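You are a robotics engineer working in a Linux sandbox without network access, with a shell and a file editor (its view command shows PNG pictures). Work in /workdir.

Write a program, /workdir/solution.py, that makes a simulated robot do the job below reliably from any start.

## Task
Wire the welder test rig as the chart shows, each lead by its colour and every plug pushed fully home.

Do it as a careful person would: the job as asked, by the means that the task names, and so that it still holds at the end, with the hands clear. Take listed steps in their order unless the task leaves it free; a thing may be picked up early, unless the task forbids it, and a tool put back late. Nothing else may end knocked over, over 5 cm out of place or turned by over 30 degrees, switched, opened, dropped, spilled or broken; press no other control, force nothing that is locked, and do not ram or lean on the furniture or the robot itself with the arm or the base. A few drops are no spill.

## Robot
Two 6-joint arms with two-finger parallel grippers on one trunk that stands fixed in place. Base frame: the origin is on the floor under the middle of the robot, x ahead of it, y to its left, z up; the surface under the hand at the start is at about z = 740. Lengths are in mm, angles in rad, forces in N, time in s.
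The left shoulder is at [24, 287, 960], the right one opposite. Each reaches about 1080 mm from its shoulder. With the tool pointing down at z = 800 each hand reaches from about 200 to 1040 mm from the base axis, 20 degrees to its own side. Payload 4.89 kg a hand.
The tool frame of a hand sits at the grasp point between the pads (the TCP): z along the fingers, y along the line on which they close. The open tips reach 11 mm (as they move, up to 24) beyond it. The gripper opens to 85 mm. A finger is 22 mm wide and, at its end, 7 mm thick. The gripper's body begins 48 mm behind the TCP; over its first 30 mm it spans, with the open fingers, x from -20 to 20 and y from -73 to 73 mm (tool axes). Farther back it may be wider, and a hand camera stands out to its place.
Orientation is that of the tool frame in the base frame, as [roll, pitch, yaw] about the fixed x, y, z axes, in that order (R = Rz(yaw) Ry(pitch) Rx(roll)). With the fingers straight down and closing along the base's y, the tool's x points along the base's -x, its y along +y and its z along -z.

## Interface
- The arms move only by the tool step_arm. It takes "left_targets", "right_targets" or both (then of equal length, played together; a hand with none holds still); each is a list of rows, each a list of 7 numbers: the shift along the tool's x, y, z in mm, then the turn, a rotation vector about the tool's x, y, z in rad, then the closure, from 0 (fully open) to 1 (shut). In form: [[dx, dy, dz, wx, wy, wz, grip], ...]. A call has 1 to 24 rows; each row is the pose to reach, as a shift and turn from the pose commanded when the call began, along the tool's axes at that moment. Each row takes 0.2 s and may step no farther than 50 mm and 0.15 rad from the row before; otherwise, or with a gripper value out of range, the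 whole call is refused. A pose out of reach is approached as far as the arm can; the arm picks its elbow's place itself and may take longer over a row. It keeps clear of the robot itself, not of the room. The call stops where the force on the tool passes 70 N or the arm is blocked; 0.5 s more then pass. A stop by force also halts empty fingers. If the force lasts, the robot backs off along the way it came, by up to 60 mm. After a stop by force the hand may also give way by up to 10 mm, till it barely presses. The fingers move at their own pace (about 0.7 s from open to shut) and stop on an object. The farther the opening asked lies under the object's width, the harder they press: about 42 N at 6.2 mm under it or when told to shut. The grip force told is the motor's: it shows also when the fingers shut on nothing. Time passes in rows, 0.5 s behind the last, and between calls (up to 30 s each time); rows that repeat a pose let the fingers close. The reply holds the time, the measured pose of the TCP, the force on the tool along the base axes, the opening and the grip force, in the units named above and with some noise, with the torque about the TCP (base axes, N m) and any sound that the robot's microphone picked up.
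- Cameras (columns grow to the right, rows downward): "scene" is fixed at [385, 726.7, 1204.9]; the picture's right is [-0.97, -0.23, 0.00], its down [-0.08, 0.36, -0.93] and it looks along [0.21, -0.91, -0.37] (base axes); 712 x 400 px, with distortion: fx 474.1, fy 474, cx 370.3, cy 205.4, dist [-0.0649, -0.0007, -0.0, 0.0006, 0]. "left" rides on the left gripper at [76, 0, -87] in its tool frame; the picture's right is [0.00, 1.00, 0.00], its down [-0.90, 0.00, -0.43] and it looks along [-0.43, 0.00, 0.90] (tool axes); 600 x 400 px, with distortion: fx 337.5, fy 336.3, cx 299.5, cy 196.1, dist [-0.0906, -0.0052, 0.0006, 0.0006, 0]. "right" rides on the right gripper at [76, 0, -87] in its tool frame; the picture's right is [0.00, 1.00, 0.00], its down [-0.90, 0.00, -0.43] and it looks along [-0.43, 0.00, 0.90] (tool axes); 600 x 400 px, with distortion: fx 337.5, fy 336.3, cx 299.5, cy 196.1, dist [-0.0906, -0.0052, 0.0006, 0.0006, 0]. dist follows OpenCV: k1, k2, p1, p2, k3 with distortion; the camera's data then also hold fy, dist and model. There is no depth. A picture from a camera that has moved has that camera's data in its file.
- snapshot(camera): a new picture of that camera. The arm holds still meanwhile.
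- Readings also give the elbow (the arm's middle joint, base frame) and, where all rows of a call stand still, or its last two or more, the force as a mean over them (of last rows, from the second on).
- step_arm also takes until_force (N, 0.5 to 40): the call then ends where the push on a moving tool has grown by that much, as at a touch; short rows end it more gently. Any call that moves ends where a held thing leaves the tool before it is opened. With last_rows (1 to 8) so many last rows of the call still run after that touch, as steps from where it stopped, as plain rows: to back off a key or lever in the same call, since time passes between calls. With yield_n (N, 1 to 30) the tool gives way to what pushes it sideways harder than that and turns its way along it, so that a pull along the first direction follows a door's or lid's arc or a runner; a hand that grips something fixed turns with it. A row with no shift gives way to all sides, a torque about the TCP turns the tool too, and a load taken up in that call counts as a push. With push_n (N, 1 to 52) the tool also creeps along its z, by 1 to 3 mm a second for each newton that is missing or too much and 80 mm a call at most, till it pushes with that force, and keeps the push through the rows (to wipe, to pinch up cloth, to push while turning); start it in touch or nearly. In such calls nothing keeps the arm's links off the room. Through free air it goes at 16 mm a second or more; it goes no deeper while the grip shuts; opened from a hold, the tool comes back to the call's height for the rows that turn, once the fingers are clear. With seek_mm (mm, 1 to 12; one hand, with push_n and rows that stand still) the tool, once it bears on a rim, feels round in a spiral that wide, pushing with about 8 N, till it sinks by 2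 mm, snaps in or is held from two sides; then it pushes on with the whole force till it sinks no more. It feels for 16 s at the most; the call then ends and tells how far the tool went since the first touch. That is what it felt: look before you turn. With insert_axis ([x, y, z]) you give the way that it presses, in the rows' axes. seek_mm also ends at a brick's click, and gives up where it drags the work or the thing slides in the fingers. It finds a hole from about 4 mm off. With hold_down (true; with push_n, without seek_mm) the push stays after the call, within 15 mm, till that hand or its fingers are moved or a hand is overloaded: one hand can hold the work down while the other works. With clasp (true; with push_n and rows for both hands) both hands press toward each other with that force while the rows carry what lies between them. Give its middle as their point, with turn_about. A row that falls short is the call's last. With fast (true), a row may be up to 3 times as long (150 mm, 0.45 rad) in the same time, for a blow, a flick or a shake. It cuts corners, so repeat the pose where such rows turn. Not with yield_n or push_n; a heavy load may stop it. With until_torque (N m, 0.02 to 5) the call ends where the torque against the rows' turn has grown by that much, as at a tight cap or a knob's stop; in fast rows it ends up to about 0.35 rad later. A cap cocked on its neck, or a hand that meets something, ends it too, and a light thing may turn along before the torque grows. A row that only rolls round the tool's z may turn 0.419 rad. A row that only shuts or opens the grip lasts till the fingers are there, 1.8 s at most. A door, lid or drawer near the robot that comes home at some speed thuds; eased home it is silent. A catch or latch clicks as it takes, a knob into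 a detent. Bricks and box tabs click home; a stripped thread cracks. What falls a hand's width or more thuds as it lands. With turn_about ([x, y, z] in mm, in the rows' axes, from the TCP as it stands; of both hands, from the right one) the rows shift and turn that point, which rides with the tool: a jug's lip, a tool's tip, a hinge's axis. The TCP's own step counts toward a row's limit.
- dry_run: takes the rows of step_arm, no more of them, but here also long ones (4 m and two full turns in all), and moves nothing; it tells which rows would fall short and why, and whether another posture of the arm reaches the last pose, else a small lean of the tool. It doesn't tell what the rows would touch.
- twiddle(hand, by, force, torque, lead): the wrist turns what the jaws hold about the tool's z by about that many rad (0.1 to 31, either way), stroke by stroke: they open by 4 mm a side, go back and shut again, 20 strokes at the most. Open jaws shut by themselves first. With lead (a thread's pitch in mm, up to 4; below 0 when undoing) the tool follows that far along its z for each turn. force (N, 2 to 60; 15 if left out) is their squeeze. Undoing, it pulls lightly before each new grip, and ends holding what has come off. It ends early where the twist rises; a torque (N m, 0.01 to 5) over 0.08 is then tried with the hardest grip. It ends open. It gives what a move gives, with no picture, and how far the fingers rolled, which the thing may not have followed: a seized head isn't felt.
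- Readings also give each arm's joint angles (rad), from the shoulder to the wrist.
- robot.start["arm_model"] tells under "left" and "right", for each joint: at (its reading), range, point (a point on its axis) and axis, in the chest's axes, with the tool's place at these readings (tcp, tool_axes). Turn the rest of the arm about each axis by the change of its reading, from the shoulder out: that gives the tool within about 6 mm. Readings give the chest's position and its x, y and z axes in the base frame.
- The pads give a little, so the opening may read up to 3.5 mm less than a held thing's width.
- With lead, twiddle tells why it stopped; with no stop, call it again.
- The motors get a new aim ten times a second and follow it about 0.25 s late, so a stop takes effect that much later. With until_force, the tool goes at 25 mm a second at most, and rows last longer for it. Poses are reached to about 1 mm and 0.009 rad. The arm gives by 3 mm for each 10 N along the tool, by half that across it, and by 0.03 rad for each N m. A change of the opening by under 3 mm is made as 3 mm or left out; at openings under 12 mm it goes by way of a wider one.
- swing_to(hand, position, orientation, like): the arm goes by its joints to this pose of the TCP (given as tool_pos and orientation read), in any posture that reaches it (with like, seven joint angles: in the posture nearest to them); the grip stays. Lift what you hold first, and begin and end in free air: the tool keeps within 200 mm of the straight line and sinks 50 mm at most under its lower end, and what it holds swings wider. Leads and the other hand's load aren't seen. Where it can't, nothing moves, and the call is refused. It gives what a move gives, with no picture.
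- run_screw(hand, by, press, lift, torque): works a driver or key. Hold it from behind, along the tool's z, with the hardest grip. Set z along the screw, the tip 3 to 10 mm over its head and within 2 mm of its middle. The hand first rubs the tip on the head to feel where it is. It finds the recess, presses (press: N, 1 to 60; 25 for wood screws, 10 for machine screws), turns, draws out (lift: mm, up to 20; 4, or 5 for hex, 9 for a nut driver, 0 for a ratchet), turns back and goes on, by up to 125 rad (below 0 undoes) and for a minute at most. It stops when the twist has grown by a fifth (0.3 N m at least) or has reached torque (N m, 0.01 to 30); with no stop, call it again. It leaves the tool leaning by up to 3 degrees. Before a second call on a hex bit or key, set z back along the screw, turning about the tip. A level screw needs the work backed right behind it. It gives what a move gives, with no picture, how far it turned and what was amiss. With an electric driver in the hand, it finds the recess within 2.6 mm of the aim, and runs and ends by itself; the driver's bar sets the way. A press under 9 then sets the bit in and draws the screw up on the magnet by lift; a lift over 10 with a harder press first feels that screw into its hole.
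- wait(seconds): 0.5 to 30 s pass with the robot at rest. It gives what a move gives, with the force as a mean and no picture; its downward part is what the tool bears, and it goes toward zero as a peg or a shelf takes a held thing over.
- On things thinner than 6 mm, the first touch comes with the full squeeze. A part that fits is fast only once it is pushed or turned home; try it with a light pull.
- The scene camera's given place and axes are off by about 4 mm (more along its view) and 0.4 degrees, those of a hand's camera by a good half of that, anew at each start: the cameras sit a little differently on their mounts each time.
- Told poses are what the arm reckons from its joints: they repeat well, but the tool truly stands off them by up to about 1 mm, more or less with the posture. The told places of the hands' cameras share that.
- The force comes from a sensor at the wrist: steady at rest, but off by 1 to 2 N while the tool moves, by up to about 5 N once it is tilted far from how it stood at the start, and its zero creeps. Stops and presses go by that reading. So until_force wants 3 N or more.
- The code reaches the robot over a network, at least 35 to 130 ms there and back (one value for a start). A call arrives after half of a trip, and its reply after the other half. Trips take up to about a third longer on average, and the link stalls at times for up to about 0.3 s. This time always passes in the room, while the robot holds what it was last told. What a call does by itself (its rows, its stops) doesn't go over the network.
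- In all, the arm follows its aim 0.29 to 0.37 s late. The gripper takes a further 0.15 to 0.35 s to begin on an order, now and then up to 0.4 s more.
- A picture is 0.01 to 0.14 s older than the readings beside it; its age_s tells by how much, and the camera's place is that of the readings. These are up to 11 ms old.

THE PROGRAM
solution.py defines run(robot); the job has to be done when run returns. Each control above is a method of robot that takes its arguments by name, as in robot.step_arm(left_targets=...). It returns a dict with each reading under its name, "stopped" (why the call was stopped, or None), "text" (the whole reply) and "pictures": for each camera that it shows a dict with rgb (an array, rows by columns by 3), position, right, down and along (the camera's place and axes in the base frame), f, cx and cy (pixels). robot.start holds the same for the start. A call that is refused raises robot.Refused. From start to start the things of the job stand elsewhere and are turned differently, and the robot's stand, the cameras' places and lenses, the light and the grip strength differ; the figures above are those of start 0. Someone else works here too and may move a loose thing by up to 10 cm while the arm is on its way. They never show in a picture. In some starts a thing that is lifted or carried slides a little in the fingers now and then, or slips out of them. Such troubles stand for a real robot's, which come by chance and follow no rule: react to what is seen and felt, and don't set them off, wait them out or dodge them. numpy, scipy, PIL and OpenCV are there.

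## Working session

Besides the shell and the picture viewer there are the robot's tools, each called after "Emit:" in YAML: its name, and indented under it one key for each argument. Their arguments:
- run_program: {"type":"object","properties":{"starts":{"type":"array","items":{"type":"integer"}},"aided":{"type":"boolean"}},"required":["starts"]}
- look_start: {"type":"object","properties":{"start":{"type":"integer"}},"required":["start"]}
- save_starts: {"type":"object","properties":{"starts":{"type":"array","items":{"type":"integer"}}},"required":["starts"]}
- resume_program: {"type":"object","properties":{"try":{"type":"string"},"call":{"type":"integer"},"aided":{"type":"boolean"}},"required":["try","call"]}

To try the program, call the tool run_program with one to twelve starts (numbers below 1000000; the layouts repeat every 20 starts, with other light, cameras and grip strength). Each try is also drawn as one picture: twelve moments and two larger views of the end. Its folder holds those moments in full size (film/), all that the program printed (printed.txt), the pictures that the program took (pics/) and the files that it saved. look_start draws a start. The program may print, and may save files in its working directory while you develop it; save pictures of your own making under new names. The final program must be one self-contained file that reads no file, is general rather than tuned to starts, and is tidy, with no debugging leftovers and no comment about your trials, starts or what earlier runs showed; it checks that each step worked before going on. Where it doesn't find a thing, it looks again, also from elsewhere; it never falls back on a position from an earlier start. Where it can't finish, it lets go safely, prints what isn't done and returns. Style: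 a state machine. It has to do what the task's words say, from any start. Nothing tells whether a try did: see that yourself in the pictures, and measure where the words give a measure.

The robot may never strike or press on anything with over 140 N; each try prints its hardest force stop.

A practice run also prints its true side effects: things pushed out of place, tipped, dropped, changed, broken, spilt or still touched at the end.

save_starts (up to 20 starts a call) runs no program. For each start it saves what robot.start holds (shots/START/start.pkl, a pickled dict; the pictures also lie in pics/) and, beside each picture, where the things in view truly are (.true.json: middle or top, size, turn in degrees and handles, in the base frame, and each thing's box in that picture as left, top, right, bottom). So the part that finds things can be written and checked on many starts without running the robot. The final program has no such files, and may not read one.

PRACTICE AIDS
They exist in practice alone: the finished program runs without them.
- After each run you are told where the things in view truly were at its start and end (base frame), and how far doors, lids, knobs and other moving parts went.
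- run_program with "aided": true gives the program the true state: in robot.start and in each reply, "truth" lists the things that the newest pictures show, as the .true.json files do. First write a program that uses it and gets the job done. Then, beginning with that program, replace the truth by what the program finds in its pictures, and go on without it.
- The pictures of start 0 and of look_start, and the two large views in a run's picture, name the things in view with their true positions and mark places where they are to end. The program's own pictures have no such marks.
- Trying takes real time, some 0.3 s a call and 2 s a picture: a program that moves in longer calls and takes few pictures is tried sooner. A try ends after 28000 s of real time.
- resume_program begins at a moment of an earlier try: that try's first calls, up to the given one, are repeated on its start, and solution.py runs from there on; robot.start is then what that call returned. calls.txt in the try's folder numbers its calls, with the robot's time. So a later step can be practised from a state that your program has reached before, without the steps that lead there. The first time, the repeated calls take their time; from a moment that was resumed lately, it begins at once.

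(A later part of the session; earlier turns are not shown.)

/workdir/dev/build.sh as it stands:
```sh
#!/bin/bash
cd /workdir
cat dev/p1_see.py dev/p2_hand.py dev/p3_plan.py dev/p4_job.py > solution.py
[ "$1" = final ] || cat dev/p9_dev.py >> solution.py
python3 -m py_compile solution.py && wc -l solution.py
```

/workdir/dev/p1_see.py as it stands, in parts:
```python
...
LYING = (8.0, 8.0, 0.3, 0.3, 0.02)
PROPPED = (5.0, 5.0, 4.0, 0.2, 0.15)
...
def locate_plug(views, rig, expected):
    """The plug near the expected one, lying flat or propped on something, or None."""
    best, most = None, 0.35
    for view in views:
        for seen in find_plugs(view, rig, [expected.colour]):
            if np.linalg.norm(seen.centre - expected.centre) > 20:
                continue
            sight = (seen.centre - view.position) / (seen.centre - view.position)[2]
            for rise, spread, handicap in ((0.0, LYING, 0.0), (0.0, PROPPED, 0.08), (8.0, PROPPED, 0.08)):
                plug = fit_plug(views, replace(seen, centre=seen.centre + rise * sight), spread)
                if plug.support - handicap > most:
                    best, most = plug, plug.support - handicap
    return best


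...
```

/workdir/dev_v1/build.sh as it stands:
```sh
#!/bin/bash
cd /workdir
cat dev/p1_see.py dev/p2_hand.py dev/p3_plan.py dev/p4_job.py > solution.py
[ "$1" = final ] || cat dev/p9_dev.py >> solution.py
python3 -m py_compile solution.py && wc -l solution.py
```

```bash
cd /workdir; cat dev/p2_hand.py dev/p3_plan.py
```

```text
# ---------------------------------------------------------------- gripper

FULL_OPENING = 85.0
FINGER_TIP = 23.6  # beyond the TCP, at the small openings used on plugs and cables
# Cuts through a finger: distance from its tip, half its width, its thickness.
FINGER = ((0.0, 11.0, 7.5), (12.0, 11.0, 9.0), (18.0, 11.5, 13.0), (37.0, 14.0, 21.0),
          (48.0, 19.0, 33.0), (70.0, 20.0, 44.0))
FINGER_SLOT = 42.0  # how far from the tips the fingers leave room between them
# Balls that enclose the camera and the wrist: middle in the tool frame, radius.
HAND_BALLS = np.array([(80.0, 0, -95, 25), (0, 0, -95, 42), (0, 0, -140, 45), (0, 0, -190, 50),
                       (0, 0, -250, 70)])


def tool_axes(yaw, tilt):
    """Fingers down, their tips leaning ahead by tilt toward the heading yaw."""
    return np.column_stack([-direction(yaw, tilt), direction(yaw + np.pi / 2),
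                            direction(yaw, tilt - np.pi / 2)])


def finger_corners(width):
    """The corners of both fingers' cuts in the tool frame: finger, cut, corner, xyz."""
    tip = FINGER_TIP - 13.0 * max(width - 15.0, 0.0) ** 2 / 70.0 ** 2
    return np.array([[[(x, side * y, tip - back) for x in (-half, half)
                       for y in (width / 2, width / 2 + thick)]
                      for back, half, thick in FINGER] for side in (1, -1)])


def box_gap(*beyond):
    """The distance to a box, from how far a point lies beyond its sides along each axis."""
    beyond = np.array(np.broadcast_arrays(*beyond))
    return np.linalg.norm(np.maximum(beyond, 0), axis=0) + np.minimum(beyond.max(axis=0), 0)


def rig_gap(rig, position, axes, opening):
    """How far a hand in this pose keeps from the rig."""
    corners = finger_corners(opening)
    corners = np.concatenate([corners, (corners[:, 1:] + corners[:, :-1]) / 2], axis=1)
    balls = np.vstack([np.pad(corners.reshape(-1, 3), ((0, 0), (0, 1))), HAND_BALLS])
    x, y, z = rig.local(position + balls[:, :3] @ axes.T).T
    return min(np.min(box_gap(near - x, np.maximum(right - y, y - left), z - top) - balls[:, 3])
               for near, right, left, top in RIG_BLOCKS)


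def ball_gaps(balls, position, axes, opening, closed):
    """How far each ball (x, y, z, radius) keeps from a hand that closes in this pose."""
    local = (balls[:, :3] - position) @ axes
    across, aside, back = np.abs(local[:, 0]), np.abs(local[:, 1]), FINGER_TIP - local[:, 2]
    cuts, halves, thicknesses = np.array(FINGER).T
    outside = aside - opening / 2 - np.interp(back, cuts, thicknesses)
    between = np.minimum(closed / 2 - aside, FINGER_SLOT - back)
    fingers = box_gap(across - np.interp(back, cuts, halves), np.maximum(outside, between), -back)
    camera = np.linalg.norm(local - HAND_BALLS[0, :3], axis=1) - HAND_BALLS[0, 3]
    return np.minimum(fingers, camera) - balls[:, 3]


class Hand:
    """One arm with its gripper and camera."""

    def __init__(self, robot, name):
        self.robot, self.name = robot, name
        self.side = 1.0 if name == "left" else -1.0
        self.reply = robot.start
        self.aim, self.aim_axes = self.position, self.axes
        self.opening = FULL_OPENING
        self.camera = (robot.start["pictures"][name]["position"] - self.position) @ self.axes
        self.mount = np.zeros(6)
        self.rig, self.sockets = None, None
        self.heard = ""

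    def reading(self, name):
        return np.array(self.reply[f"{self.name}_{name}"], float)

    @property
    def position(self):
        return self.reading("tool_pos")

    @property
    def axes(self):
        return Rotation.from_euler("xyz", self.reading("orientation")).as_matrix()

    @property
    def force(self):
        return self.reading("contact_force")

    @property
    def width(self):
        return float(self.reading("gripper_width"))

    def targets(self, rows):
        closure = 1.0 - self.opening / FULL_OPENING
        return {f"{self.name}_targets": [[*map(float, row), closure] for row in rows]}

    def row(self, position, axes):
        turn = Rotation.from_matrix(self.aim_axes.T @ axes).as_rotvec()
        return np.concatenate([(position - self.aim) @ self.aim_axes, turn])

    def step(self, rows, **options):
        """Play rows from the commanded pose. Returns whether they ran to their end."""
        self.reply = self.robot.step_arm(**self.targets(rows), **options)
        self.heard += "".join(line for line in self.reply["text"].splitlines()
                              if line.startswith("heard"))
        if self.reply["stopped"] or "commanded pose is now" in self.reply["text"]:
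            self.aim, self.aim_axes = self.position, self.axes
            return False
        self.aim = self.aim + self.aim_axes @ rows[-1][:3]
        self.aim_axes = self.aim_axes @ Rotation.from_rotvec(rows[-1][3:]).as_matrix()
        return True

    def move(self, position, axes=None, opening=None, stride=40.0, settle=0, **options):
        """Go straight to a pose. Returns whether nothing stopped the hand."""
        axes = self.aim_axes if axes is None else axes
        self.opening = self.opening if opening is None else opening
        while True:
            whole = self.row(position, axes)
            count = int(max(np.linalg.norm(whole[:3]) / stride, np.linalg.norm(whole[3:]) / 0.13)) + 1
            rows = [whole * (k + 1) / count for k in range(count)] + [whole] * settle
            if not self.step(rows[:24], **options):
                return False
            if len(rows) <= 24:
                return True

    def reckon(self):
        """Count further steps from the measured pose. The hand must stand still and free."""
        self.aim, self.aim_axes = self.position, self.axes

    def grip(self, opening):
        self.move(self.aim, opening=opening, settle=4)

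    def back_out(self, distance):
        """Draw the empty hand back along its fingers, and out of a cable that it has hooked."""
        gently = dict(stride=10.0, until_force=7.0)
        for sway in (0.0, 1.2, -1.2, 0.0, 2.2, -2.2):
            if self.move(self.aim - distance * self.aim_axes[:, 2], **gently):
                return True
            pull = self.force
            self.move(self.aim + 30.0 * unit(pull), **gently)
            self.move(self.aim + 35.0 * direction(np.arctan2(pull[1], pull[0]) + sway), **gently)
            distance = max(TABLE_Z + 170.0 - self.aim[2], 30.0)
        return False

    def travel(self, position, axes, opening):
        """Take the empty hand to a pose, over the rig and its plugs where they are in the way."""
        start, start_axes, turn = self.aim, self.aim_axes, self.row(position, axes)[3:]

        def free(rise):
            for share in np.linspace(0.1, 0.9, 9):
                place = start + share * (position - start) + rise * UP
                turned = start_axes @ Rotation.from_rotvec(share * turn).as_matrix()
                if (rig_gap(self.rig, place, turned, max(opening, self.opening)) < 10.0
                        or place[2] < TABLE_Z + SOCKET_HEIGHT + FINGER_TIP + 15.0):
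                    return False
            return True

        rise = next(filter(free, (0.0, 30.0, 60.0)), 100.0)
        went = not rise or (self.move(start + rise * UP) and self.move(position + rise * UP, axes, opening))
        went = went and self.move(position, axes, opening, settle=1)
        if not went and np.linalg.norm(self.force) > 10.0:
            self.back_out(40.0)
        went = went and np.linalg.norm(self.position - position) < 8.0
        if went:
            self.reckon()
        return went

    def park(self):
        spot = np.array([450.0, self.side * 480.0, 1080.0])
        if np.linalg.norm(self.position - spot) > 20.0:
            self.travel(spot, tool_axes(0.0, 0.0), FULL_OPENING)

    def look(self):
        """A new picture, with the part that the fingers hide marked."""
        picture = self.robot.snapshot(camera=self.name)["pictures"][self.name]
        view = View(picture, self.position + self.axes @ self.camera, self.mount)
        corners = view.project(self.position + finger_corners(self.width) @ self.axes.T)
        for finger in corners:
            for cuts in zip(finger, finger[1:]):
                hull = cv2.convexHull(np.concatenate(cuts).round().astype(np.int32))
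                cv2.fillConvexPoly(view.hidden, hull, 1.0)
        if self.rig:
            table = grid(np.arange(-280.0, -5.0, 6.0), np.arange(-400.0, 380.0, 6.0))
            view.balance(self.rig.at(table[..., 0], table[..., 1]))
        return view

    def look_from(self, x, y, z, yaw, tilt):
        """A picture with the camera at this place of the rig's frame."""
        axes = tool_axes(self.rig.heading + yaw, tilt)
        self.travel(self.rig.at(x, y, z) - axes @ self.camera, axes, FULL_OPENING)
        return self.look()

    def look_at(self, target, yaw, tilt):
        """A picture of the target from as near as the rig allows."""
        axes = tool_axes(self.rig.heading + yaw, tilt)
        sight = axes @ unit(np.array([-0.3, 0.0, 1.0]))
        for distance in np.arange(180.0, 400.0, 10.0):
            position = target - distance * sight - axes @ self.camera
            if (rig_gap(self.rig, position, axes, FULL_OPENING) > 15.0
                    and position[2] > TABLE_Z + 90.0):
                break
        self.travel(position, axes, FULL_OPENING)
        return self.look()

    def look_around(self, target):
        """Pictures of the target from above and from both sides."""
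        return [self.look_at(target, yaw, tilt) for yaw, tilt in ((0.0, -0.3), (0.65, 0.2), (-0.65, 0.2))]


# ---------------------------------------------------------------- planning

NO_BALLS = np.zeros((0, 4))
NO_WAY = 8.0  # the cost from which on a plug is pulled free rather than grasped where it lies
CABLE_LEVELS = (2.0, 9.0, 13.0, 17.0, 21.0, 25.0, 29.0, 33.0, 37.0, 41.0)


@dataclass
class Clutter:
    """What lies around a grasp, as balls: rows of x, y, z and radius."""
    seated: np.ndarray
    loose: np.ndarray
    cables: np.ndarray


@dataclass
class Grasp:
    position: np.ndarray
    axes: np.ndarray
    opening: float
    cost: float


def as_balls(points, radii):
    return np.column_stack([points, np.broadcast_to(radii, len(points))])


def plug_balls(plugs):
    along = np.array([-25.0, -19, -12, -6, 0, 6, 11, 20, 26])
    radii = [3.0, 4.5] + [PLUG_RADIUS] * 5 + [2.0] * 2
    return np.vstack([NO_BALLS] + [as_balls(plug.point(along), radii) for plug in plugs])


def cable_balls(views, rig, plug, levels, middle, reach):
    """The places around the middle at which all views agree on a cable, but for the plug itself."""
    spots = grid(*[np.arange(-reach, reach + 1, 2.0)] * 2) + rig.local(middle)[:2]
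    points = np.concatenate([rig.at(spots[..., 0], spots[..., 1], level) for level in levels])
    along = (points - plug.centre) @ plug.axis
    seen = np.array([view.sees(points) for view in views])
    behind_plug = []
    for view in views:
        sight = unit(points - view.position)
        across = np.sum((points - plug.centre) * unit(np.cross(sight, plug.axis)), axis=-1)
        behind_plug.append((np.abs(across) < PLUG_RADIUS + 1.0) & (np.abs(along + 2.0) < 21.0)
                           & (points[..., 2] < plug.centre[2]))
    own_body = (np.abs(plug.frame.local(points)[..., 1]) < PLUG_RADIUS + 3.0) & (np.abs(along + 2.0) < 30.0)
    found = np.zeros(points.shape[:-1], bool)
    for colour in COLOURS:
        shown = np.array([view.shows(colour, points) > 0.5 for view in views])
        agreed = np.all(shown | ~seen | behind_plug, axis=0) & (shown.sum(axis=0) >= min(len(views), 2))
        found |= agreed & ~own_body if colour == plug.colour else agreed
    return as_balls(points[found & (rig.local(points)[..., 0] < -4.0)], CABLE_WIDTH / 2)


def hanging_balls(rig, socket, partner):
    """Where the cable from a socket will hang, up to halfway to its partner's socket."""
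    span = SOCKETS[partner] - SOCKETS[socket]
    share = np.linspace(0.0, 0.5, 50)
    out = 42.0 + 0.5 * np.sqrt(max(CABLE_LENGTH ** 2 - 1.3 * span ** 2, 1e4)) * np.sin(np.pi * share) ** 0.8
    height = np.interp(share, (0.0, 0.06, 0.4), (SOCKET_HEIGHT, SOCKET_HEIGHT - 4.0, 2.0))
    aside = SOCKETS[socket] + span * (0.35 * share + 0.65 * np.sin(np.pi * share / 2) ** 2)
    return as_balls(rig.at(-out, aside, height), CABLE_WIDTH / 2)


def finger_drop(tilt):
    """How far below the TCP the lowest corner of a finger is."""
    return FINGER_TIP * np.cos(tilt) + FINGER[0][1] * abs(np.sin(tilt))


def crowding(rig, clutter, grasp, closed):
    """The cost of what the hand would come near or touch in this grasp."""
    def gaps(balls, closed):
        return ball_gaps(balls, grasp.position, grasp.axes, grasp.opening, closed)

    cost = (np.interp(gaps(clutter.seated, closed).min(initial=9.0), (0.0, 1.5, 6.0), (NO_WAY, 2.5, 0.0))
            + np.interp(gaps(clutter.loose, closed).min(initial=9.0), (-2.5, 0.0, 3.0), (NO_WAY, 2.0, 0.0)))
    if cost < NO_WAY:
        low = clutter.cables[:, 2] < rig.origin[2] + CABLE_WIDTH
        beside = ramp(gaps(clutter.cables[low] - [0, 0, 0, 0.5], closed), 0.5, -0.5)
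        above = ramp(gaps(clutter.cables[~low], -20.0), 1.0, -1.0)
        cost += min(0.3 * beside.sum(), 5.0) + 0.3 * above.sum()
    if cost < NO_WAY:
        cost += np.interp(rig_gap(rig, grasp.position, grasp.axes, grasp.opening),
                          (2.0, 3.0, 7.0), (NO_WAY, 2.0, 0.0))
    return cost


def plug_grasps(plug, rig):
    """Ways to take the plug by its barrel with the fingertips off the table, best first."""
    half, floor = FINGER[0][1], max(rig.origin[2], plug.centre[2] - 10.0)
    along = np.arange(-PLUG_FACE, PLUG_FACE, 0.5)
    found = []
    for lean, rise, setback in itertools.product((0.18, 0.26, 0.38, 0.5, 0.6), (1.0, 4.8),
                                                 (3.5, 7.0, 11.0, 15.0)):
        tilt = lean + plug.pitch
        height = floor + rise + finger_drop(tilt) - plug.centre[2]
        ahead = PLUG_FACE - setback - FINGER_TIP * np.sin(tilt) - half * np.cos(tilt)
        on_pad = (np.outer(along, direction(0.0, plug.pitch)) - [ahead, 0, height]) @ tool_axes(0.0, tilt)
        held = 0.5 * np.sum((np.abs(on_pad[:, 0]) < half) & (on_pad[:, 2] < FINGER_TIP - 0.3))
        weak = np.interp(held, (7.0, 10.0, 15.0, 21.0), (NO_WAY, 3.5, 1.0, 0.0))
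        for turn, (opening, aside) in itertools.product(
                (0.0, 0.2, -0.2), ((28.0, 0.0), (23.0, 0.0), (19.0, 0.0), (24.0, 2.5), (24.0, -2.5))):
            play = opening / 2 - PLUG_RADIUS - abs(aside) - half * abs(np.sin(turn))
            cost = (weak + np.interp(play, (1.0, 2.0, 6.5), (NO_WAY, 1.0, 0.0)) + 4.0 * abs(turn)
                    + 0.1 * abs(aside) + 2.0 * abs(lean - 0.26) + 0.1 * (rise - 1.0))
            if cost < NO_WAY:
                position = Frame(plug.centre, plug.yaw + turn).at(ahead, aside, height)
                found.append(Grasp(position, tool_axes(plug.yaw + turn, tilt), opening, cost))
    return sorted(found, key=lambda grasp: grasp.cost)


def cable_grasps(path, rig):
    """Ways to take a lying cable, the nearer to its plug the better."""
    found = []
    for k in range(4, len(path) - 2):
        along = rig.local(path[k - 2]) - rig.local(path[k + 2])
        yaw = rig.heading + wrap(2 * np.arctan2(along[1], along[0])) / 2
        for tilt, opening in itertools.product((0.0, 0.2), (20.0, 13.0)):
            axes = tool_axes(yaw, tilt)
            corner = path[k] + (0.5 - CABLE_WIDTH / 2) * UP
            position = corner - axes @ [25.0 * tilt, 0.0, FINGER_TIP] + 1.2 * tilt * UP
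            found.append(Grasp(position, axes, opening, 0.06 * k + 8.0 * tilt + 0.1 * (20.0 - opening)))
    return sorted(found, key=lambda grasp: grasp.cost)


def best_grasp(candidates, rig, clutter, closed=2 * PLUG_RADIUS):
    """The candidate of least cost among this clutter. Its cost is NO_WAY if none will do."""
    best = Grasp(None, None, 0.0, NO_WAY)
    for grasp in candidates:
        if grasp.cost >= best.cost:
            break
        cost = grasp.cost + crowding(rig, clutter, grasp, closed)
        if cost < best.cost:
            best = replace(grasp, cost=cost)
    return best


def harm_if_first(harm):
    """For each move, the least harm in all if it comes first.

    harm[i, j] is what move j adds to the cost of move i if it is made before it.
    """
    @functools.cache
    def total(first, later):
        return (sum(harm[other, first] for other in later)
                + min((total(other, later - {other}) for other in later), default=0.0))

    moves = frozenset(range(len(harm)))
    return [total(first, moves - {first}) for first in sorted(moves)]


def trace_cable(views, rig, plug):
    """Points along the plug's cable, from the plug on, as far as it is seen lying on the table."""
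    def shown(points):
        masks = [np.where(view.sees(points), view.shows(plug.colour, points), 0.4) for view in views]
        return np.mean(masks, axis=0)

    level = rig.origin[2] + CABLE_WIDTH / 2
    path, yaw, lost = [plug.point(-27.0)], plug.yaw + np.pi, 0
    while len(path) < 45 and lost < 5:
        yaws = yaw + np.linspace(-0.3, 0.3, 13)
        ahead = path[-1] + np.array([direction(way) for way in yaws])[:, None] * np.arange(3.0, 16.0, 2.0)[:, None]
        ahead[..., 2] = max(path[-1][2] - 0.8, level)
        scores = shown(ahead).mean(axis=1)
        lost = lost + 1 if scores.max() < 0.45 else 0
        if not lost:
            yaw = np.average(yaws, weights=np.clip(scores - 0.8 * scores.max(), 0, None))
        path.append(np.append((path[-1] + 4.0 * direction(yaw))[:2], ahead[0, 0, 2]))
    return np.array(path[:len(path) - lost])


def best_pull(plug, path, grip, rig, clutter):
    """The shift of a grip on the cable's path after which the plug will be easiest to take."""
    path = path[:np.argmin(np.linalg.norm(path - grip, axis=1)) + 1]
    away = unit(path[-1] - path[-3])
    pulls = []
    for turn, length in itertools.product((0.0, 0.7, -0.7), (40, 60, 80, 100, 130)):
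        way = -direction(rig.heading + turn)
        track = np.vstack([plug.point(np.arange(1.0, -24.0, -4.0)), path,
                           path[-1] + np.outer(np.arange(4.0, 170.0, 4.0), way)])
        centre, tail = track[length // 4], track[length // 4 + 10]
        pulled = Plug(plug.colour, np.append(centre[:2], rig.origin[2] + PLUG_RADIUS),
                      np.arctan2(*(centre - tail)[1::-1]))
        overhang = max(TABLE_EDGE + 20.0 - rig.local(path[-1] + length * way)[0], 0.0)
        cost = best_grasp(plug_grasps(pulled, rig), rig, clutter).cost
        pulls.append((cost + 0.02 * length - 1.5 * way @ away + 0.2 * overhang, length * way))
    return min(pulls, key=lambda pull: pull[0])[1]
```

```bash
cd /workdir; cat dev/p4_job.py dev/p9_dev.py
```

```text
# ---------------------------------------------------------------- the job

CARRY_HEIGHT = 64.0  # of a carried plug over the table, clear of the seated ones
HOVER = 22.0  # between pin and socket while aiming
PUSH_LIMIT = 52.0
MOST_STATES = 400


class State(Enum):
    FIND_RIG = auto()
    CALIBRATE = auto()
    READ_CHART = auto()
    SURVEY = auto()
    CHOOSE = auto()
    INSPECT = auto()
    PULL_FREE = auto()
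    GRASP = auto()
    CARRY = auto()
    AIM = auto()
    ENTER = auto()
    PUSH = auto()
    RELEASE = auto()
    REGRIP = auto()
    PUT_DOWN = auto()
    VERIFY = auto()
    FINISH = auto()


@dataclass
class Move:
    """A plug and the socket that it is to go into."""
    plug: Plug
    socket: str
    cost: float = 0.0  # of getting hold of the plug
    harm: float = 0.0  # to the other moves if this one comes first
    grasp: Grasp = None  # known once the plug has been inspected


class Job:
    """The state machine. Each state is the method of its name and returns the next state."""

    def __init__(self, robot):
        self.left, self.right = self.hands = Hand(robot, "left"), Hand(robot, "right")
        self.chart = {}  # the colour of each socket's plug
        self.filled = set()  # the sockets that hold their plug
        self.regrips = dict.fromkeys(SOCKETS, 0)
        self.not_home = set()  # filled sockets whose plug won't go further in
        self.moves = []
        self.failures = []  # the plugs, as they lay, at which an attempt came to nothing
        self.hand, self.move = self.left, None  # the hand at work and its move
        self.held = None  # the plug between its fingers, in the tool frame
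        self.mouth = None  # where that plug's pin is to enter
        self.rest = None  # the force on the hand before the pin touches

    def run(self):
        state = State.FIND_RIG
        for _ in range(MOST_STATES):
            if state is State.FINISH:
                break
            state = getattr(self, state.name.lower())()
        self.finish()

    # ------------------------------------------------------------ helpers

    def take_hand(self, *places):
        """Work with the hand on the side of these places, and park the other."""
        self.hand = self.left if np.mean(places, axis=0)[1] > 0 else self.right
        (self.right if self.hand is self.left else self.left).park()

    def sockets_for(self, colour):
        return [socket for socket in SOCKETS if self.chart[socket] == colour]

    def partner(self, socket):
        return next(other for other in self.sockets_for(self.chart[socket]) if other != socket)

    def home(self, socket):
        """A plug as it stands when it is home in the socket."""
        heading = self.hand.rig.heading
        return Plug(self.chart[socket], self.hand.sockets[socket] - PLUG_FACE * direction(heading), heading)

    def clutter(self, move, cables):
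        return Clutter(plug_balls(map(self.home, self.filled)),
                       plug_balls(other.plug for other in self.moves if other is not move), cables)

    def failed(self, plug):
        """What earlier failures at this plug add to its cost."""
        return 0.45 * NO_WAY * sum(other.colour == plug.colour
                                   and np.linalg.norm(other.centre - plug.centre) < 10
                                   for other in self.failures)

    def give_up_attempt(self):
        """Let go, take the hand out from among the cables and look afresh."""
        self.failures.append(self.move.plug)
        self.let_go(100.0)
        return State.SURVEY

    def let_go(self, distance):
        self.held = None
        if self.hand.opening < 10.0:
            self.hand.grip(self.hand.width + 8.0)
        self.hand.back_out(distance)

    def holding(self):
        return 2 * PLUG_RADIUS - 2.0 < self.hand.width < 2 * PLUG_RADIUS + 1.0

    def in_hand(self):
        return self.held.moved(self.hand.position, self.hand.axes)

    def note_hold(self, plug):
        """Keep where the plug is in the closed fingers, which centre and align it."""
        held = plug.moved(-self.hand.position @ self.hand.axes, self.hand.axes.T)
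        self.held = replace(held, centre=held.centre * [1, 0, 1], yaw=np.pi)

    def bring(self, tip, **options):
        """Put the held plug's tip at a place, level and square to the rig."""
        axes = tool_axes(self.hand.rig.heading, np.clip(self.held.pitch, 0.15, 0.65))
        return self.hand.move(tip - axes @ self.held.point(PLUG_TIP), axes, **options)

    def depth(self):
        """How far the held plug's pin is in its socket."""
        return (self.in_hand().point(PLUG_TIP) - self.mouth) @ direction(self.hand.rig.heading)

    def descend(self, grasp):
        """Lower the open fingers into the grasp, or onto a cable that lies under them."""
        hand, down = self.hand, grasp.axes[:, 2]
        rest = hand.force
        if not hand.move(grasp.position - 7.0 * down, grasp.axes, stride=5.0, until_force=6.0):
            return False
        if np.linalg.norm(hand.force - rest) < 2.0:
            hand.reckon()
        for short in (3.0, 0.0):
            hand.move(grasp.position - short * down, grasp.axes, stride=2.5)
            if (hand.force - rest)[2] > 3.5:
                hand.move(hand.position - 0.6 * down)
                break
        return hand.position[2] - grasp.position[2] < 5.5

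    def standoff(self, socket, view):
        """How far the plug in this socket stands off from home, or None if none shows."""
        home = self.home(socket)
        fits = [fit_plug([view], home, IN_SOCKET, replace(home, centre=home.point(-out)), front=False)
                for out in (0.0, 5.0, 10.0)]
        plug = max(fits, key=lambda fit: fit.support)
        return (home.centre - plug.centre) @ home.axis if plug.support > 0.5 else None

    def check_socket(self, socket, view, tolerance):
        """Note what the socket holds. Returns the state that puts it right, or None."""
        standoff = self.standoff(socket, view)
        for yaw, tilt in ((0.0, 0.0), (0.5 * self.hand.side, 0.25)):
            if standoff is None or standoff > tolerance:
                standoff = self.standoff(socket, self.hand.look_at(self.home(socket).centre, yaw, tilt))
        if standoff is None:
            self.filled.discard(socket)
            return State.SURVEY
        self.filled.add(socket)
        self.not_home.discard(socket)
        if standoff > tolerance and self.regrips[socket] < 3:
            home = self.home(socket)
            self.move = Move(replace(home, centre=home.point(-standoff)), socket)
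            return State.REGRIP
        if standoff > 2.0:
            self.not_home.add(socket)
        return None

    # ------------------------------------------------------------ getting to know the rig

    def find_rig(self):
        for x, y, z, tilt in ((480, 240, 1000, 0.55), (420, 300, 1060, 0.6), (540, 200, 1040, 0.4)):
            for hand in (self.right, self.left):
                hand.move(np.array([x, hand.side * y - 40.0, z]), tool_axes(0.0, tilt), settle=1)
            rig = find_rig([hand.look() for hand in self.hands])
            if rig:
                self.left.rig = self.right.rig = rig
                return State.CALIBRATE
        print("The rig was not found.")
        return State.FINISH

    def calibrate(self):
        for hand, other, middle in ((self.right, self.left, -150), (self.left, self.right, 130)):
            other.park()
            views = []
            for shift in (0, 25, -25):
                views += [hand.look_from(x + shift, middle + y + shift, z, yaw, tilt)
                          for x, y, z, yaw, tilt in (
                              (-230, 0, 210, 0.0, 0.5), (-190, 110, 160, -0.6, 0.5),
                              (-215, 0, 100, 0.0, 0.85), (-190, -110, 160, 0.6, 0.5),
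                              (-160, 0, 175, 0.0, 0.1))]
                measured = measure_sockets(views, hand.rig)
                if measured:
                    hand.mount, hand.rig, hand.sockets = measured
                    break
            else:
                print("The sockets could not be measured.")
                return State.FINISH
        return State.READ_CHART

    def read_chart(self):
        readings = []
        for x, y, z, tilt in ((-160, 0, 290, 1.13), (-120, 30, 270, 1.13), (-200, 40, 310, 1.13),
                              (-140, -40, 300, 1.05), (-100, 0, 320, 1.0), (-180, 80, 260, 1.2)):
            reading = read_chart(self.left.look_from(x, y, z, 0.0, tilt), self.left.rig)
            if reading and reading in readings:
                self.chart = reading
                print("Chart:", ", ".join(f"{socket} {colour}" for socket, colour in reading.items()))
                return State.SURVEY
            readings.append(reading)
        print("The chart could not be read.")
        return State.FINISH

    # ------------------------------------------------------------ choosing a plug

    def survey(self):
        """Find the loose plugs, and give each its socket: the left one the left, so no lead loops."""
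        if len(self.filled) == len(SOCKETS):
            return State.VERIFY
        wanted = {colour: [socket for socket in self.sockets_for(colour) if socket not in self.filled]
                  for colour in COLOURS}
        views, plugs, rig = [], [], self.hand.rig
        for x, y, z, yaw, tilt in ((-185, 180, 330, 0.0, -0.1), (-270, 150, 200, 0.0, 0.25),
                                   (-290, 300, 330, 0.0, -0.25), (-230, 220, 190, -0.6, 0.25)):
            for hand in sorted(self.hands, key=lambda hand: hand is not self.hand):
                views.append(hand.look_from(x, hand.side * y - 15, z, hand.side * yaw, tilt))
                plugs = distinct(plugs + find_plugs(views[-1], hand.rig, filter(wanted.get, COLOURS)))
            self.moves = []
            for colour, sockets in wanted.items():
                found = [plug for plug in plugs if plug.colour == colour][:len(sockets)]
                found.sort(key=lambda plug: -rig.local(plug.centre)[1])
                if len(found) == 1:
                    sockets = sorted(sockets, key=lambda s: abs(SOCKETS[s] - rig.local(found[0].centre)[1]))
                self.moves += map(Move, found, sockets)
            if len(self.moves) + len(self.filled) == len(SOCKETS):
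                break
        if not self.moves:
            print("No further plug was found.")
            return State.FINISH
        self.weigh_moves(views)
        return State.CHOOSE

    def weigh_moves(self, views):
        """Estimate how hard each plug is to take, and how each move would hinder the others."""
        rig, harm = self.hand.rig, np.zeros((len(self.moves),) * 2)
        for i, move in enumerate(self.moves):
            plug, candidates = move.plug, plug_grasps(move.plug, rig)
            view = max(views, key=lambda view: unit(view.position - plug.centre)[2]
                       * view.sees(plug.point(np.array([-25.0, 20.0]))).all())
            cables = cable_balls([view], rig, plug, CABLE_LEVELS[:1], plug.centre, 36.0)
            move.cost = best_grasp(candidates, rig, self.clutter(move, cables)).cost
            for j, first in enumerate(self.moves):
                if first.plug.colour != plug.colour:
                    hanging = hanging_balls(rig, first.socket, self.partner(first.socket))
                    distance = np.linalg.norm(hanging[:, :2] - plug.centre[:2], axis=1).min()
                    harm[i, j] = 0.4 * NO_WAY * ramp(distance, 45.0, 15.0)
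                    if np.linalg.norm(self.home(first.socket).centre - plug.centre) < 100.0:
                        seated = Clutter(plug_balls([self.home(first.socket)]), NO_BALLS, NO_BALLS)
                        harm[i, j] += (best_grasp(candidates, rig, seated).cost - best_grasp(
                            candidates, rig, Clutter(NO_BALLS, NO_BALLS, NO_BALLS)).cost)
                elif first is not move:
                    tail = plug.frame.local(self.home(first.socket).point(-40.0))
                    clearance = tail[1] * np.sign(SOCKETS[first.socket] - SOCKETS[move.socket])
                    harm[i, j] = (2.0 * NO_WAY * ramp(clearance, 70.0, 10.0)
                                  + 2.0 * ramp(np.linalg.norm(tail), 200.0, 320.0))
        for move, total in zip(self.moves, harm_if_first(harm)):
            move.harm = total + (0.0 if self.partner(move.socket) in self.filled else 1.0)

    def choose(self):
        move = self.move = min(self.moves, key=lambda move: move.harm + move.cost + self.failed(move.plug))
        if self.failed(move.plug) > 3 * NO_WAY:
            print("No plug can be taken any more.")
            return State.FINISH
        self.take_hand(move.plug.centre, self.hand.sockets[move.socket])
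        if move.grasp is None:
            return State.INSPECT
        return State.GRASP if move.cost + self.failed(move.plug) < NO_WAY else State.PULL_FREE

    def inspect(self):
        """Measure the chosen plug and the cables around it from close by, and plan its grasp."""
        move, rig = self.move, self.hand.rig
        views = self.hand.look_around(move.plug.centre)
        plug = locate_plug(views, rig, move.plug)
        if plug is None:
            self.failures.append(move.plug)
            return State.PULL_FREE if self.failed(move.plug) > NO_WAY else State.SURVEY
        cables = cable_balls(views, rig, plug, CABLE_LEVELS, plug.centre, 56.0)
        move.plug = plug
        move.grasp = best_grasp(plug_grasps(plug, rig), rig, self.clutter(move, cables))
        move.cost = move.grasp.cost - 1.0 * (move.grasp.cost < NO_WAY)
        return State.CHOOSE

    # ------------------------------------------------------------ getting hold of it

    def pull_free(self):
        """Draw a plug that can't be taken where it lies into the open by its cable."""
        hand, rig, plug = self.hand, self.hand.rig, self.move.plug
        middle = plug.point(-80.0)
        views = hand.look_around(middle)
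        path = trace_cable(views, rig, plug)
        cables = cable_balls(views, rig, plug, CABLE_LEVELS, middle, 130.0)
        own = np.linalg.norm((cables[:, None, :3] - path) * [1, 1, 0.5], axis=2).min(axis=1) < 6.0
        clutter = self.clutter(self.move, cables[~own])
        grasp = best_grasp(cable_grasps(path, rig), rig, clutter, CABLE_WIDTH)
        self.failures.append(plug)
        if grasp.cost >= NO_WAY or not hand.travel(grasp.position - 90.0 * grasp.axes[:, 2],
                                                   grasp.axes, grasp.opening):
            return State.SURVEY
        if self.descend(grasp):
            hand.grip(0.0)
            if 1.0 < hand.width < 1.5 * CABLE_WIDTH:
                pull = best_pull(plug, path, grasp.position, rig, clutter)
                hand.move(hand.aim + 6.0 * UP, stride=6.0)
                hand.move(hand.aim + pull, stride=5.0, until_force=5.0)
        self.let_go(100.0)
        return State.SURVEY

    def grasp(self):
        hand, plug, grasp = self.hand, self.move.plug, self.move.grasp
        if not hand.travel(grasp.position - 70.0 * grasp.axes[:, 2], grasp.axes, grasp.opening):
            return self.give_up_attempt()
        seen = fit_plug([hand.look()], plug, LYING)
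        if seen.support < 0.3 or np.linalg.norm(seen.centre - plug.centre) > 3.5:
            self.failures.append(plug)
            return State.SURVEY
        if not self.descend(grasp):
            return self.give_up_attempt()
        hand.grip(0.0)
        if hand.width > 2 * PLUG_RADIUS + 1.0 and hand.position[2] + 3.5 < plug.centre[2] + FINGER_TIP:
            hand.grip(max(grasp.opening, hand.width + 4.0))
            hand.move(hand.aim - 3.5 * grasp.axes[:, 2])
            hand.grip(0.0)
        if not self.holding():
            return self.give_up_attempt()
        self.note_hold(plug)
        return State.CARRY

    # ------------------------------------------------------------ plugging it in

    def carry(self):
        """Draw the plug back from under what is near it, lift it and bring it before its socket."""
        hand, rig, plug = self.hand, self.hand.rig, self.in_hand()
        x, _, z = rig.local(plug.centre)
        near_rig = x > -80.0
        back = (-80.0 - x) * rig.axes[:, 0] if near_rig else np.zeros(3)
        back = back - (8.0 if near_rig else 18.0) * plug.axis * (plug.axis @ rig.axes[:, 0] > -0.3)
        start, mouth = hand.aim, hand.sockets[self.move.socket]
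        over = mouth + (CARRY_HEIGHT - SOCKET_HEIGHT) * UP
        gently = dict(stride=10.0, until_force=8.0)
        went = (hand.move(start + 4.0 * UP, stride=4.0)
                and hand.move(start + back + 12.0 * UP, **gently)
                and hand.move(start + back + (CARRY_HEIGHT - z) * UP, **gently))
        if went and self.holding():
            self.bring(over - 50.0 * rig.axes[:, 0], **gently)
        went = (went and self.holding() and self.bring(over - 30.0 * rig.axes[:, 0], **gently)
                and self.bring(mouth - HOVER * rig.axes[:, 0], **gently))
        if not self.holding():
            print(f"A {plug.colour} plug slipped out of the fingers.")
            return self.give_up_attempt()
        return State.AIM if went else State.PUT_DOWN

    def aim(self):
        """See the socket and how the plug now sits in the fingers, in one picture."""
        hand, rig, expected = self.hand, self.hand.rig, self.in_hand()
        view = hand.look()
        plug = fit_plug([view], expected, IN_HAND)
        if plug.support < 0.65:
            starts = [replace(expected, centre=expected.frame.at(ahead, 0.0, up), pitch=pitch)
                      for ahead, up, pitch in itertools.product((-5, 0, 5), (-3, 0), (-0.3, 0.0, 0.3))]
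            plug = max([plug] + [fit_plug([view], start, IN_HAND) for start in starts],
                       key=lambda fit: fit.support)
        if plug.support < 0.4:
            return State.PUT_DOWN
        aside = (plug.point(PLUG_TIP) - expected.point(PLUG_TIP)) @ rig.axes[:, 1]
        self.note_hold(plug)
        if not 0.05 < self.held.pitch < 0.75:
            return State.PUT_DOWN
        self.mouth = hand.sockets[self.move.socket]
        seen = find_socket(view, self.mouth, rig.heading, 4.0)
        if seen is not None and np.linalg.norm(seen - self.mouth) < 2.5:
            self.mouth = seen - 0.5 * aside * rig.axes[:, 1]
        return State.ENTER

    def enter(self):
        """Feel the pin into the socket, trying the places around the aim in turn."""
        hand, axes = self.hand, self.hand.rig.axes
        for aside, up in ((0, 0), (0, 2.5), (0, -2.5), (0, 5), (0, -5), (2.5, 0), (-2.5, 0)):
            mouth = self.mouth + axes @ [0.0, aside, up]
            self.bring(mouth - 5.0 * axes[:, 0], stride=8.0, settle=1)
            hand.reckon()
            self.rest, touched = hand.force, np.inf
            for ahead in np.arange(0.0, 13.0, 2.0):
                self.bring(mouth + ahead * axes[:, 0], stride=3.0)
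                push, depth = (self.rest - hand.force) @ axes[:, 0], self.depth()
                if push > 2.5:
                    touched = min(touched, depth)
                if push > 9.0 or depth > 7.0:
                    break
            if not self.holding():
                return self.give_up_attempt()
            if depth > 7.0 or depth > max(3.0, touched + 1.5):
                return State.PUSH
            self.bring(mouth - 5.0 * axes[:, 0], stride=8.0)
        return State.PUT_DOWN

    def push(self):
        """Push till the plug has snapped in and bears on the socket, giving way sideways."""
        hand, inward = self.hand, self.hand.rig.axes[:, 0]
        hand.heard, since_snap = "", 0
        for _ in range(24):
            force = hand.force - self.rest
            push = -force @ inward
            since_snap += "snap" in hand.heard
            if (since_snap > 2 or push > PUSH_LIMIT or not self.holding()
                    or rig_gap(hand.rig, hand.position, hand.axes, hand.width) < -0.5):
                break
            hand.move(hand.aim + 1.8 * inward + 0.08 * (force + push * inward))
        hand.move(hand.aim + 0.3 * ((hand.force - self.rest) @ inward) * inward, stride=3.0)
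        return State.RELEASE

    def release(self):
        hand, socket = self.hand, self.move.socket
        self.let_go(55.0)
        snapped = "snap" in hand.heard and "pop" not in hand.heard
        remedy = self.check_socket(socket, hand.look(), 2.0 if snapped else 0.7)
        if remedy is State.SURVEY:
            self.failures.append(self.move.plug)
        elif remedy is None:
            print(f"A {self.chart[socket]} plug is in {socket}.")
            self.failures = []
        return remedy or State.SURVEY

    def regrip(self):
        """Take a plug that stands off in its socket anew, to push it home."""
        hand, plug = self.hand, self.move.plug
        self.regrips[self.move.socket] += 1
        axes = tool_axes(plug.yaw, 0.26)
        grasp = Grasp(plug.point(-4.0) - 15.0 * axes[:, 2], axes, 24.0, 0.0)
        hand.travel(grasp.position - 55.0 * axes[:, 2], axes, grasp.opening)
        self.rest, hand.heard = hand.force, ""
        if self.descend(grasp):
            hand.grip(0.0)
        if not self.holding():
            return State.RELEASE
        self.note_hold(plug)
        return State.PUSH

    def put_down(self):
        """Lay the held plug on the table, away from the rig."""
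        hand, rig = self.hand, self.hand.rig
        hand.move(hand.aim + 2.0 * hand.force, stride=5.0, until_force=7.0)
        x = rig.local(self.in_hand().centre)[0]
        hand.move(hand.aim - max(x + 100.0, 0.0) * rig.axes[:, 0], stride=10.0, until_force=7.0)
        height = hand.aim[2] - finger_drop(np.arccos(-hand.aim_axes[2, 2])) - rig.origin[2]
        hand.move(hand.aim - (height - 4.0) * UP, stride=4.0, until_force=5.0)
        return self.give_up_attempt()

    # ------------------------------------------------------------ the end

    def verify(self):
        """Look at every plug once more, since later work may have pulled at it."""
        sockets = list(SOCKETS)
        for group in (sockets[:2], sockets[2:4], sockets[4:7], sockets[7:]):
            middle = np.mean([self.home(socket).centre for socket in group], axis=0)
            self.take_hand(middle)
            view = self.hand.look_at(middle, 0.0, 0.1)
            for socket in group:
                remedy = self.check_socket(socket, view, 2.0)
                if remedy:
                    return remedy
        return State.FINISH

    def finish(self):
        if self.held:
            self.put_down()
        for hand in self.hands:
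            if hand.rig:
                hand.park()
        undone = [socket for socket in SOCKETS if socket not in self.filled - self.not_home]
        print("No plug is home in: " + ", ".join(undone) if undone else "The rig is wired as the chart shows.")


def run(robot):
    Job(robot).run()


# ================================================================ dev hooks
import pickle, time
np.set_printoptions(precision=1, suppress=True, linewidth=200)
LOG = open('log.txt', 'w')
SHOTS = []
CUR = {}
def log(*a):
    print(*a, file=LOG, flush=True)
def ps(p):
    return 'None' if p is None else f"{p.colour}{p.centre} y{np.degrees(p.yaw):.0f} p{np.degrees(p.pitch):.1f} s{p.support:.2f}"

class Spy:
    def __init__(self, robot):
        self.robot, self.start, self.n, self.Refused = robot, robot.start, 0, robot.Refused
        self.t = 0
    def __getattr__(self, name):
        f = getattr(self.robot, name)
        def call(**k):
            r = f(**k); self.n += 1
            self.last = r
            if name == 'step_arm':
                self.t = r['time_s']
                h = 'left' if 'left_targets' in k else 'right'
                heard = [l for l in r['text'].splitlines() if l.startswith('heard')]
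                if CUR.get('state') in ('grasp', 'carry', 'enter', 'push', 'release', 'regrip', 'put_down', 'pull_free', 'aim') or r['stopped'] or heard:
                    j = CUR['job']
                    d = f"d={j.depth():.1f}" if j.held is not None and j.mouth is not None and CUR['state'] in ('enter', 'push') else ''
                    log(f"      #{self.n} {h[0]} {np.array(r[h+'_tool_pos'])} F{np.array(r[h+'_contact_force'])} w{r[h+'_gripper_width']} {d}", ('STOP ' + r['stopped'][:130]) if r['stopped'] else '', heard or '')
            return r
        return call

def tup(p): return p and (p.colour, p.centre, p.yaw, p.pitch)
_look = Hand.look
def look(self):
    v = _look(self)
    r = self.robot.last
    j = CUR['job']
    SHOTS.append(dict(hand=self.name, pic=r['pictures'][self.name], pos=self.position, axes=self.axes, width=self.width, camera=self.camera,
                      mount=self.mount, rig=self.rig and (self.rig.origin, self.rig.heading), sockets=self.sockets, state=CUR['state'], call=self.robot.n,
                      truth=r.get('truth'), socket=j.move and j.move.socket, seated=set(j.filled), plug=j.move and tup(j.move.plug), held=tup(j.held),
                      moves=[(tup(m.plug), m.socket) for m in j.moves]))
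    log(f"    shot {len(SHOTS)-1} call {self.robot.n} {self.name}")
    return v
Hand.look = look
_travel = Hand.travel
def travel(self, position, axes, opening):
    r = _travel(self, position, axes, opening)
    if not r: log('    TRAVEL short', self.name, position, self.position, self.robot.last['text'][-300:].replace('\n', ' | ') if False else '')
    return r
Hand.travel = travel

def hook(name):
    f = getattr(Job, name)
    def g(self):
        CUR['state'], CUR['job'] = name, self
        t = time.process_time(); spy = self.left.robot; n0 = len(SHOTS)
        log(f"{name} call {spy.n} t={spy.t:.0f} shot={n0}")
        before = self.held
        r = f(self)
        if name == 'survey' and r is not State.VERIFY:
            rig = self.left.rig
            log('   ', len(SHOTS) - n0, 'views', ' '.join(f"{m.socket}:{m.plug.colour[0]}({rig.local(m.plug.centre)[0]:.0f},{rig.local(m.plug.centre)[1]:.0f},{np.degrees(wrap(m.plug.yaw)):.0f})={m.cost:.1f}+{m.harm:.1f}" for m in self.moves))
        if name == 'calibrate':
            for h in self.hands: log('   ', h.name, h.rig and h.rig.origin, h.mount[:3], np.degrees(h.mount[3:]))
        if name == 'choose': log('   ', self.hand.name, self.move.socket)
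        if name == 'inspect':
            m = self.move
            log('   ', m.socket, ps(m.plug), f"cost {m.cost:.1f}", f"open {m.grasp.opening} tilt {np.degrees(np.arccos(-m.grasp.axes[2,2])):.0f} local {m.plug.frame.local(m.grasp.position)}" if m.grasp and m.grasp.axes is not None else '')
        if name == 'aim' and self.held: log('    held', ps(before), '->', ps(self.held), 'mouth', self.mouth - self.hand.sockets[self.move.socket] if r is State.ENTER else '')
        log(f"  -> {r and r.name} cpu {time.process_time()-t:.1f}")
        return r
    setattr(Job, name, g)
for s in State: hook(s.name.lower())

_so = Job.standoff
def standoff(self, socket, view):
    r = _so(self, socket, view); log('    standoff', socket, r and round(r, 1)); return r
Job.standoff = standoff

def run(robot):
    t = time.time()
    try:
        Job(Spy(robot)).run()
    finally:
        log('real', time.time() - t)
        pickle.dump(SHOTS, open('shots.pkl', 'wb'))
```

```bash
cd /workdir; python - <<'E'
import re
s=open('dev/p1_see.py').read()
s=s.replace("((0.0, LYING, 0.0), (0.0, PROPPED, 0.08), (8.0, PROPPED, 0.08))","((0.0, LYING, 0.0), (0.0, PROPPED, 0.15), (8.0, PROPPED, 0.12))")
open('dev/p1_see.py','w').write(s)
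E
dev/build.sh; python -c "import ast;ast.parse(open('solution.py').read())"
```

```text
1452 solution.py
```

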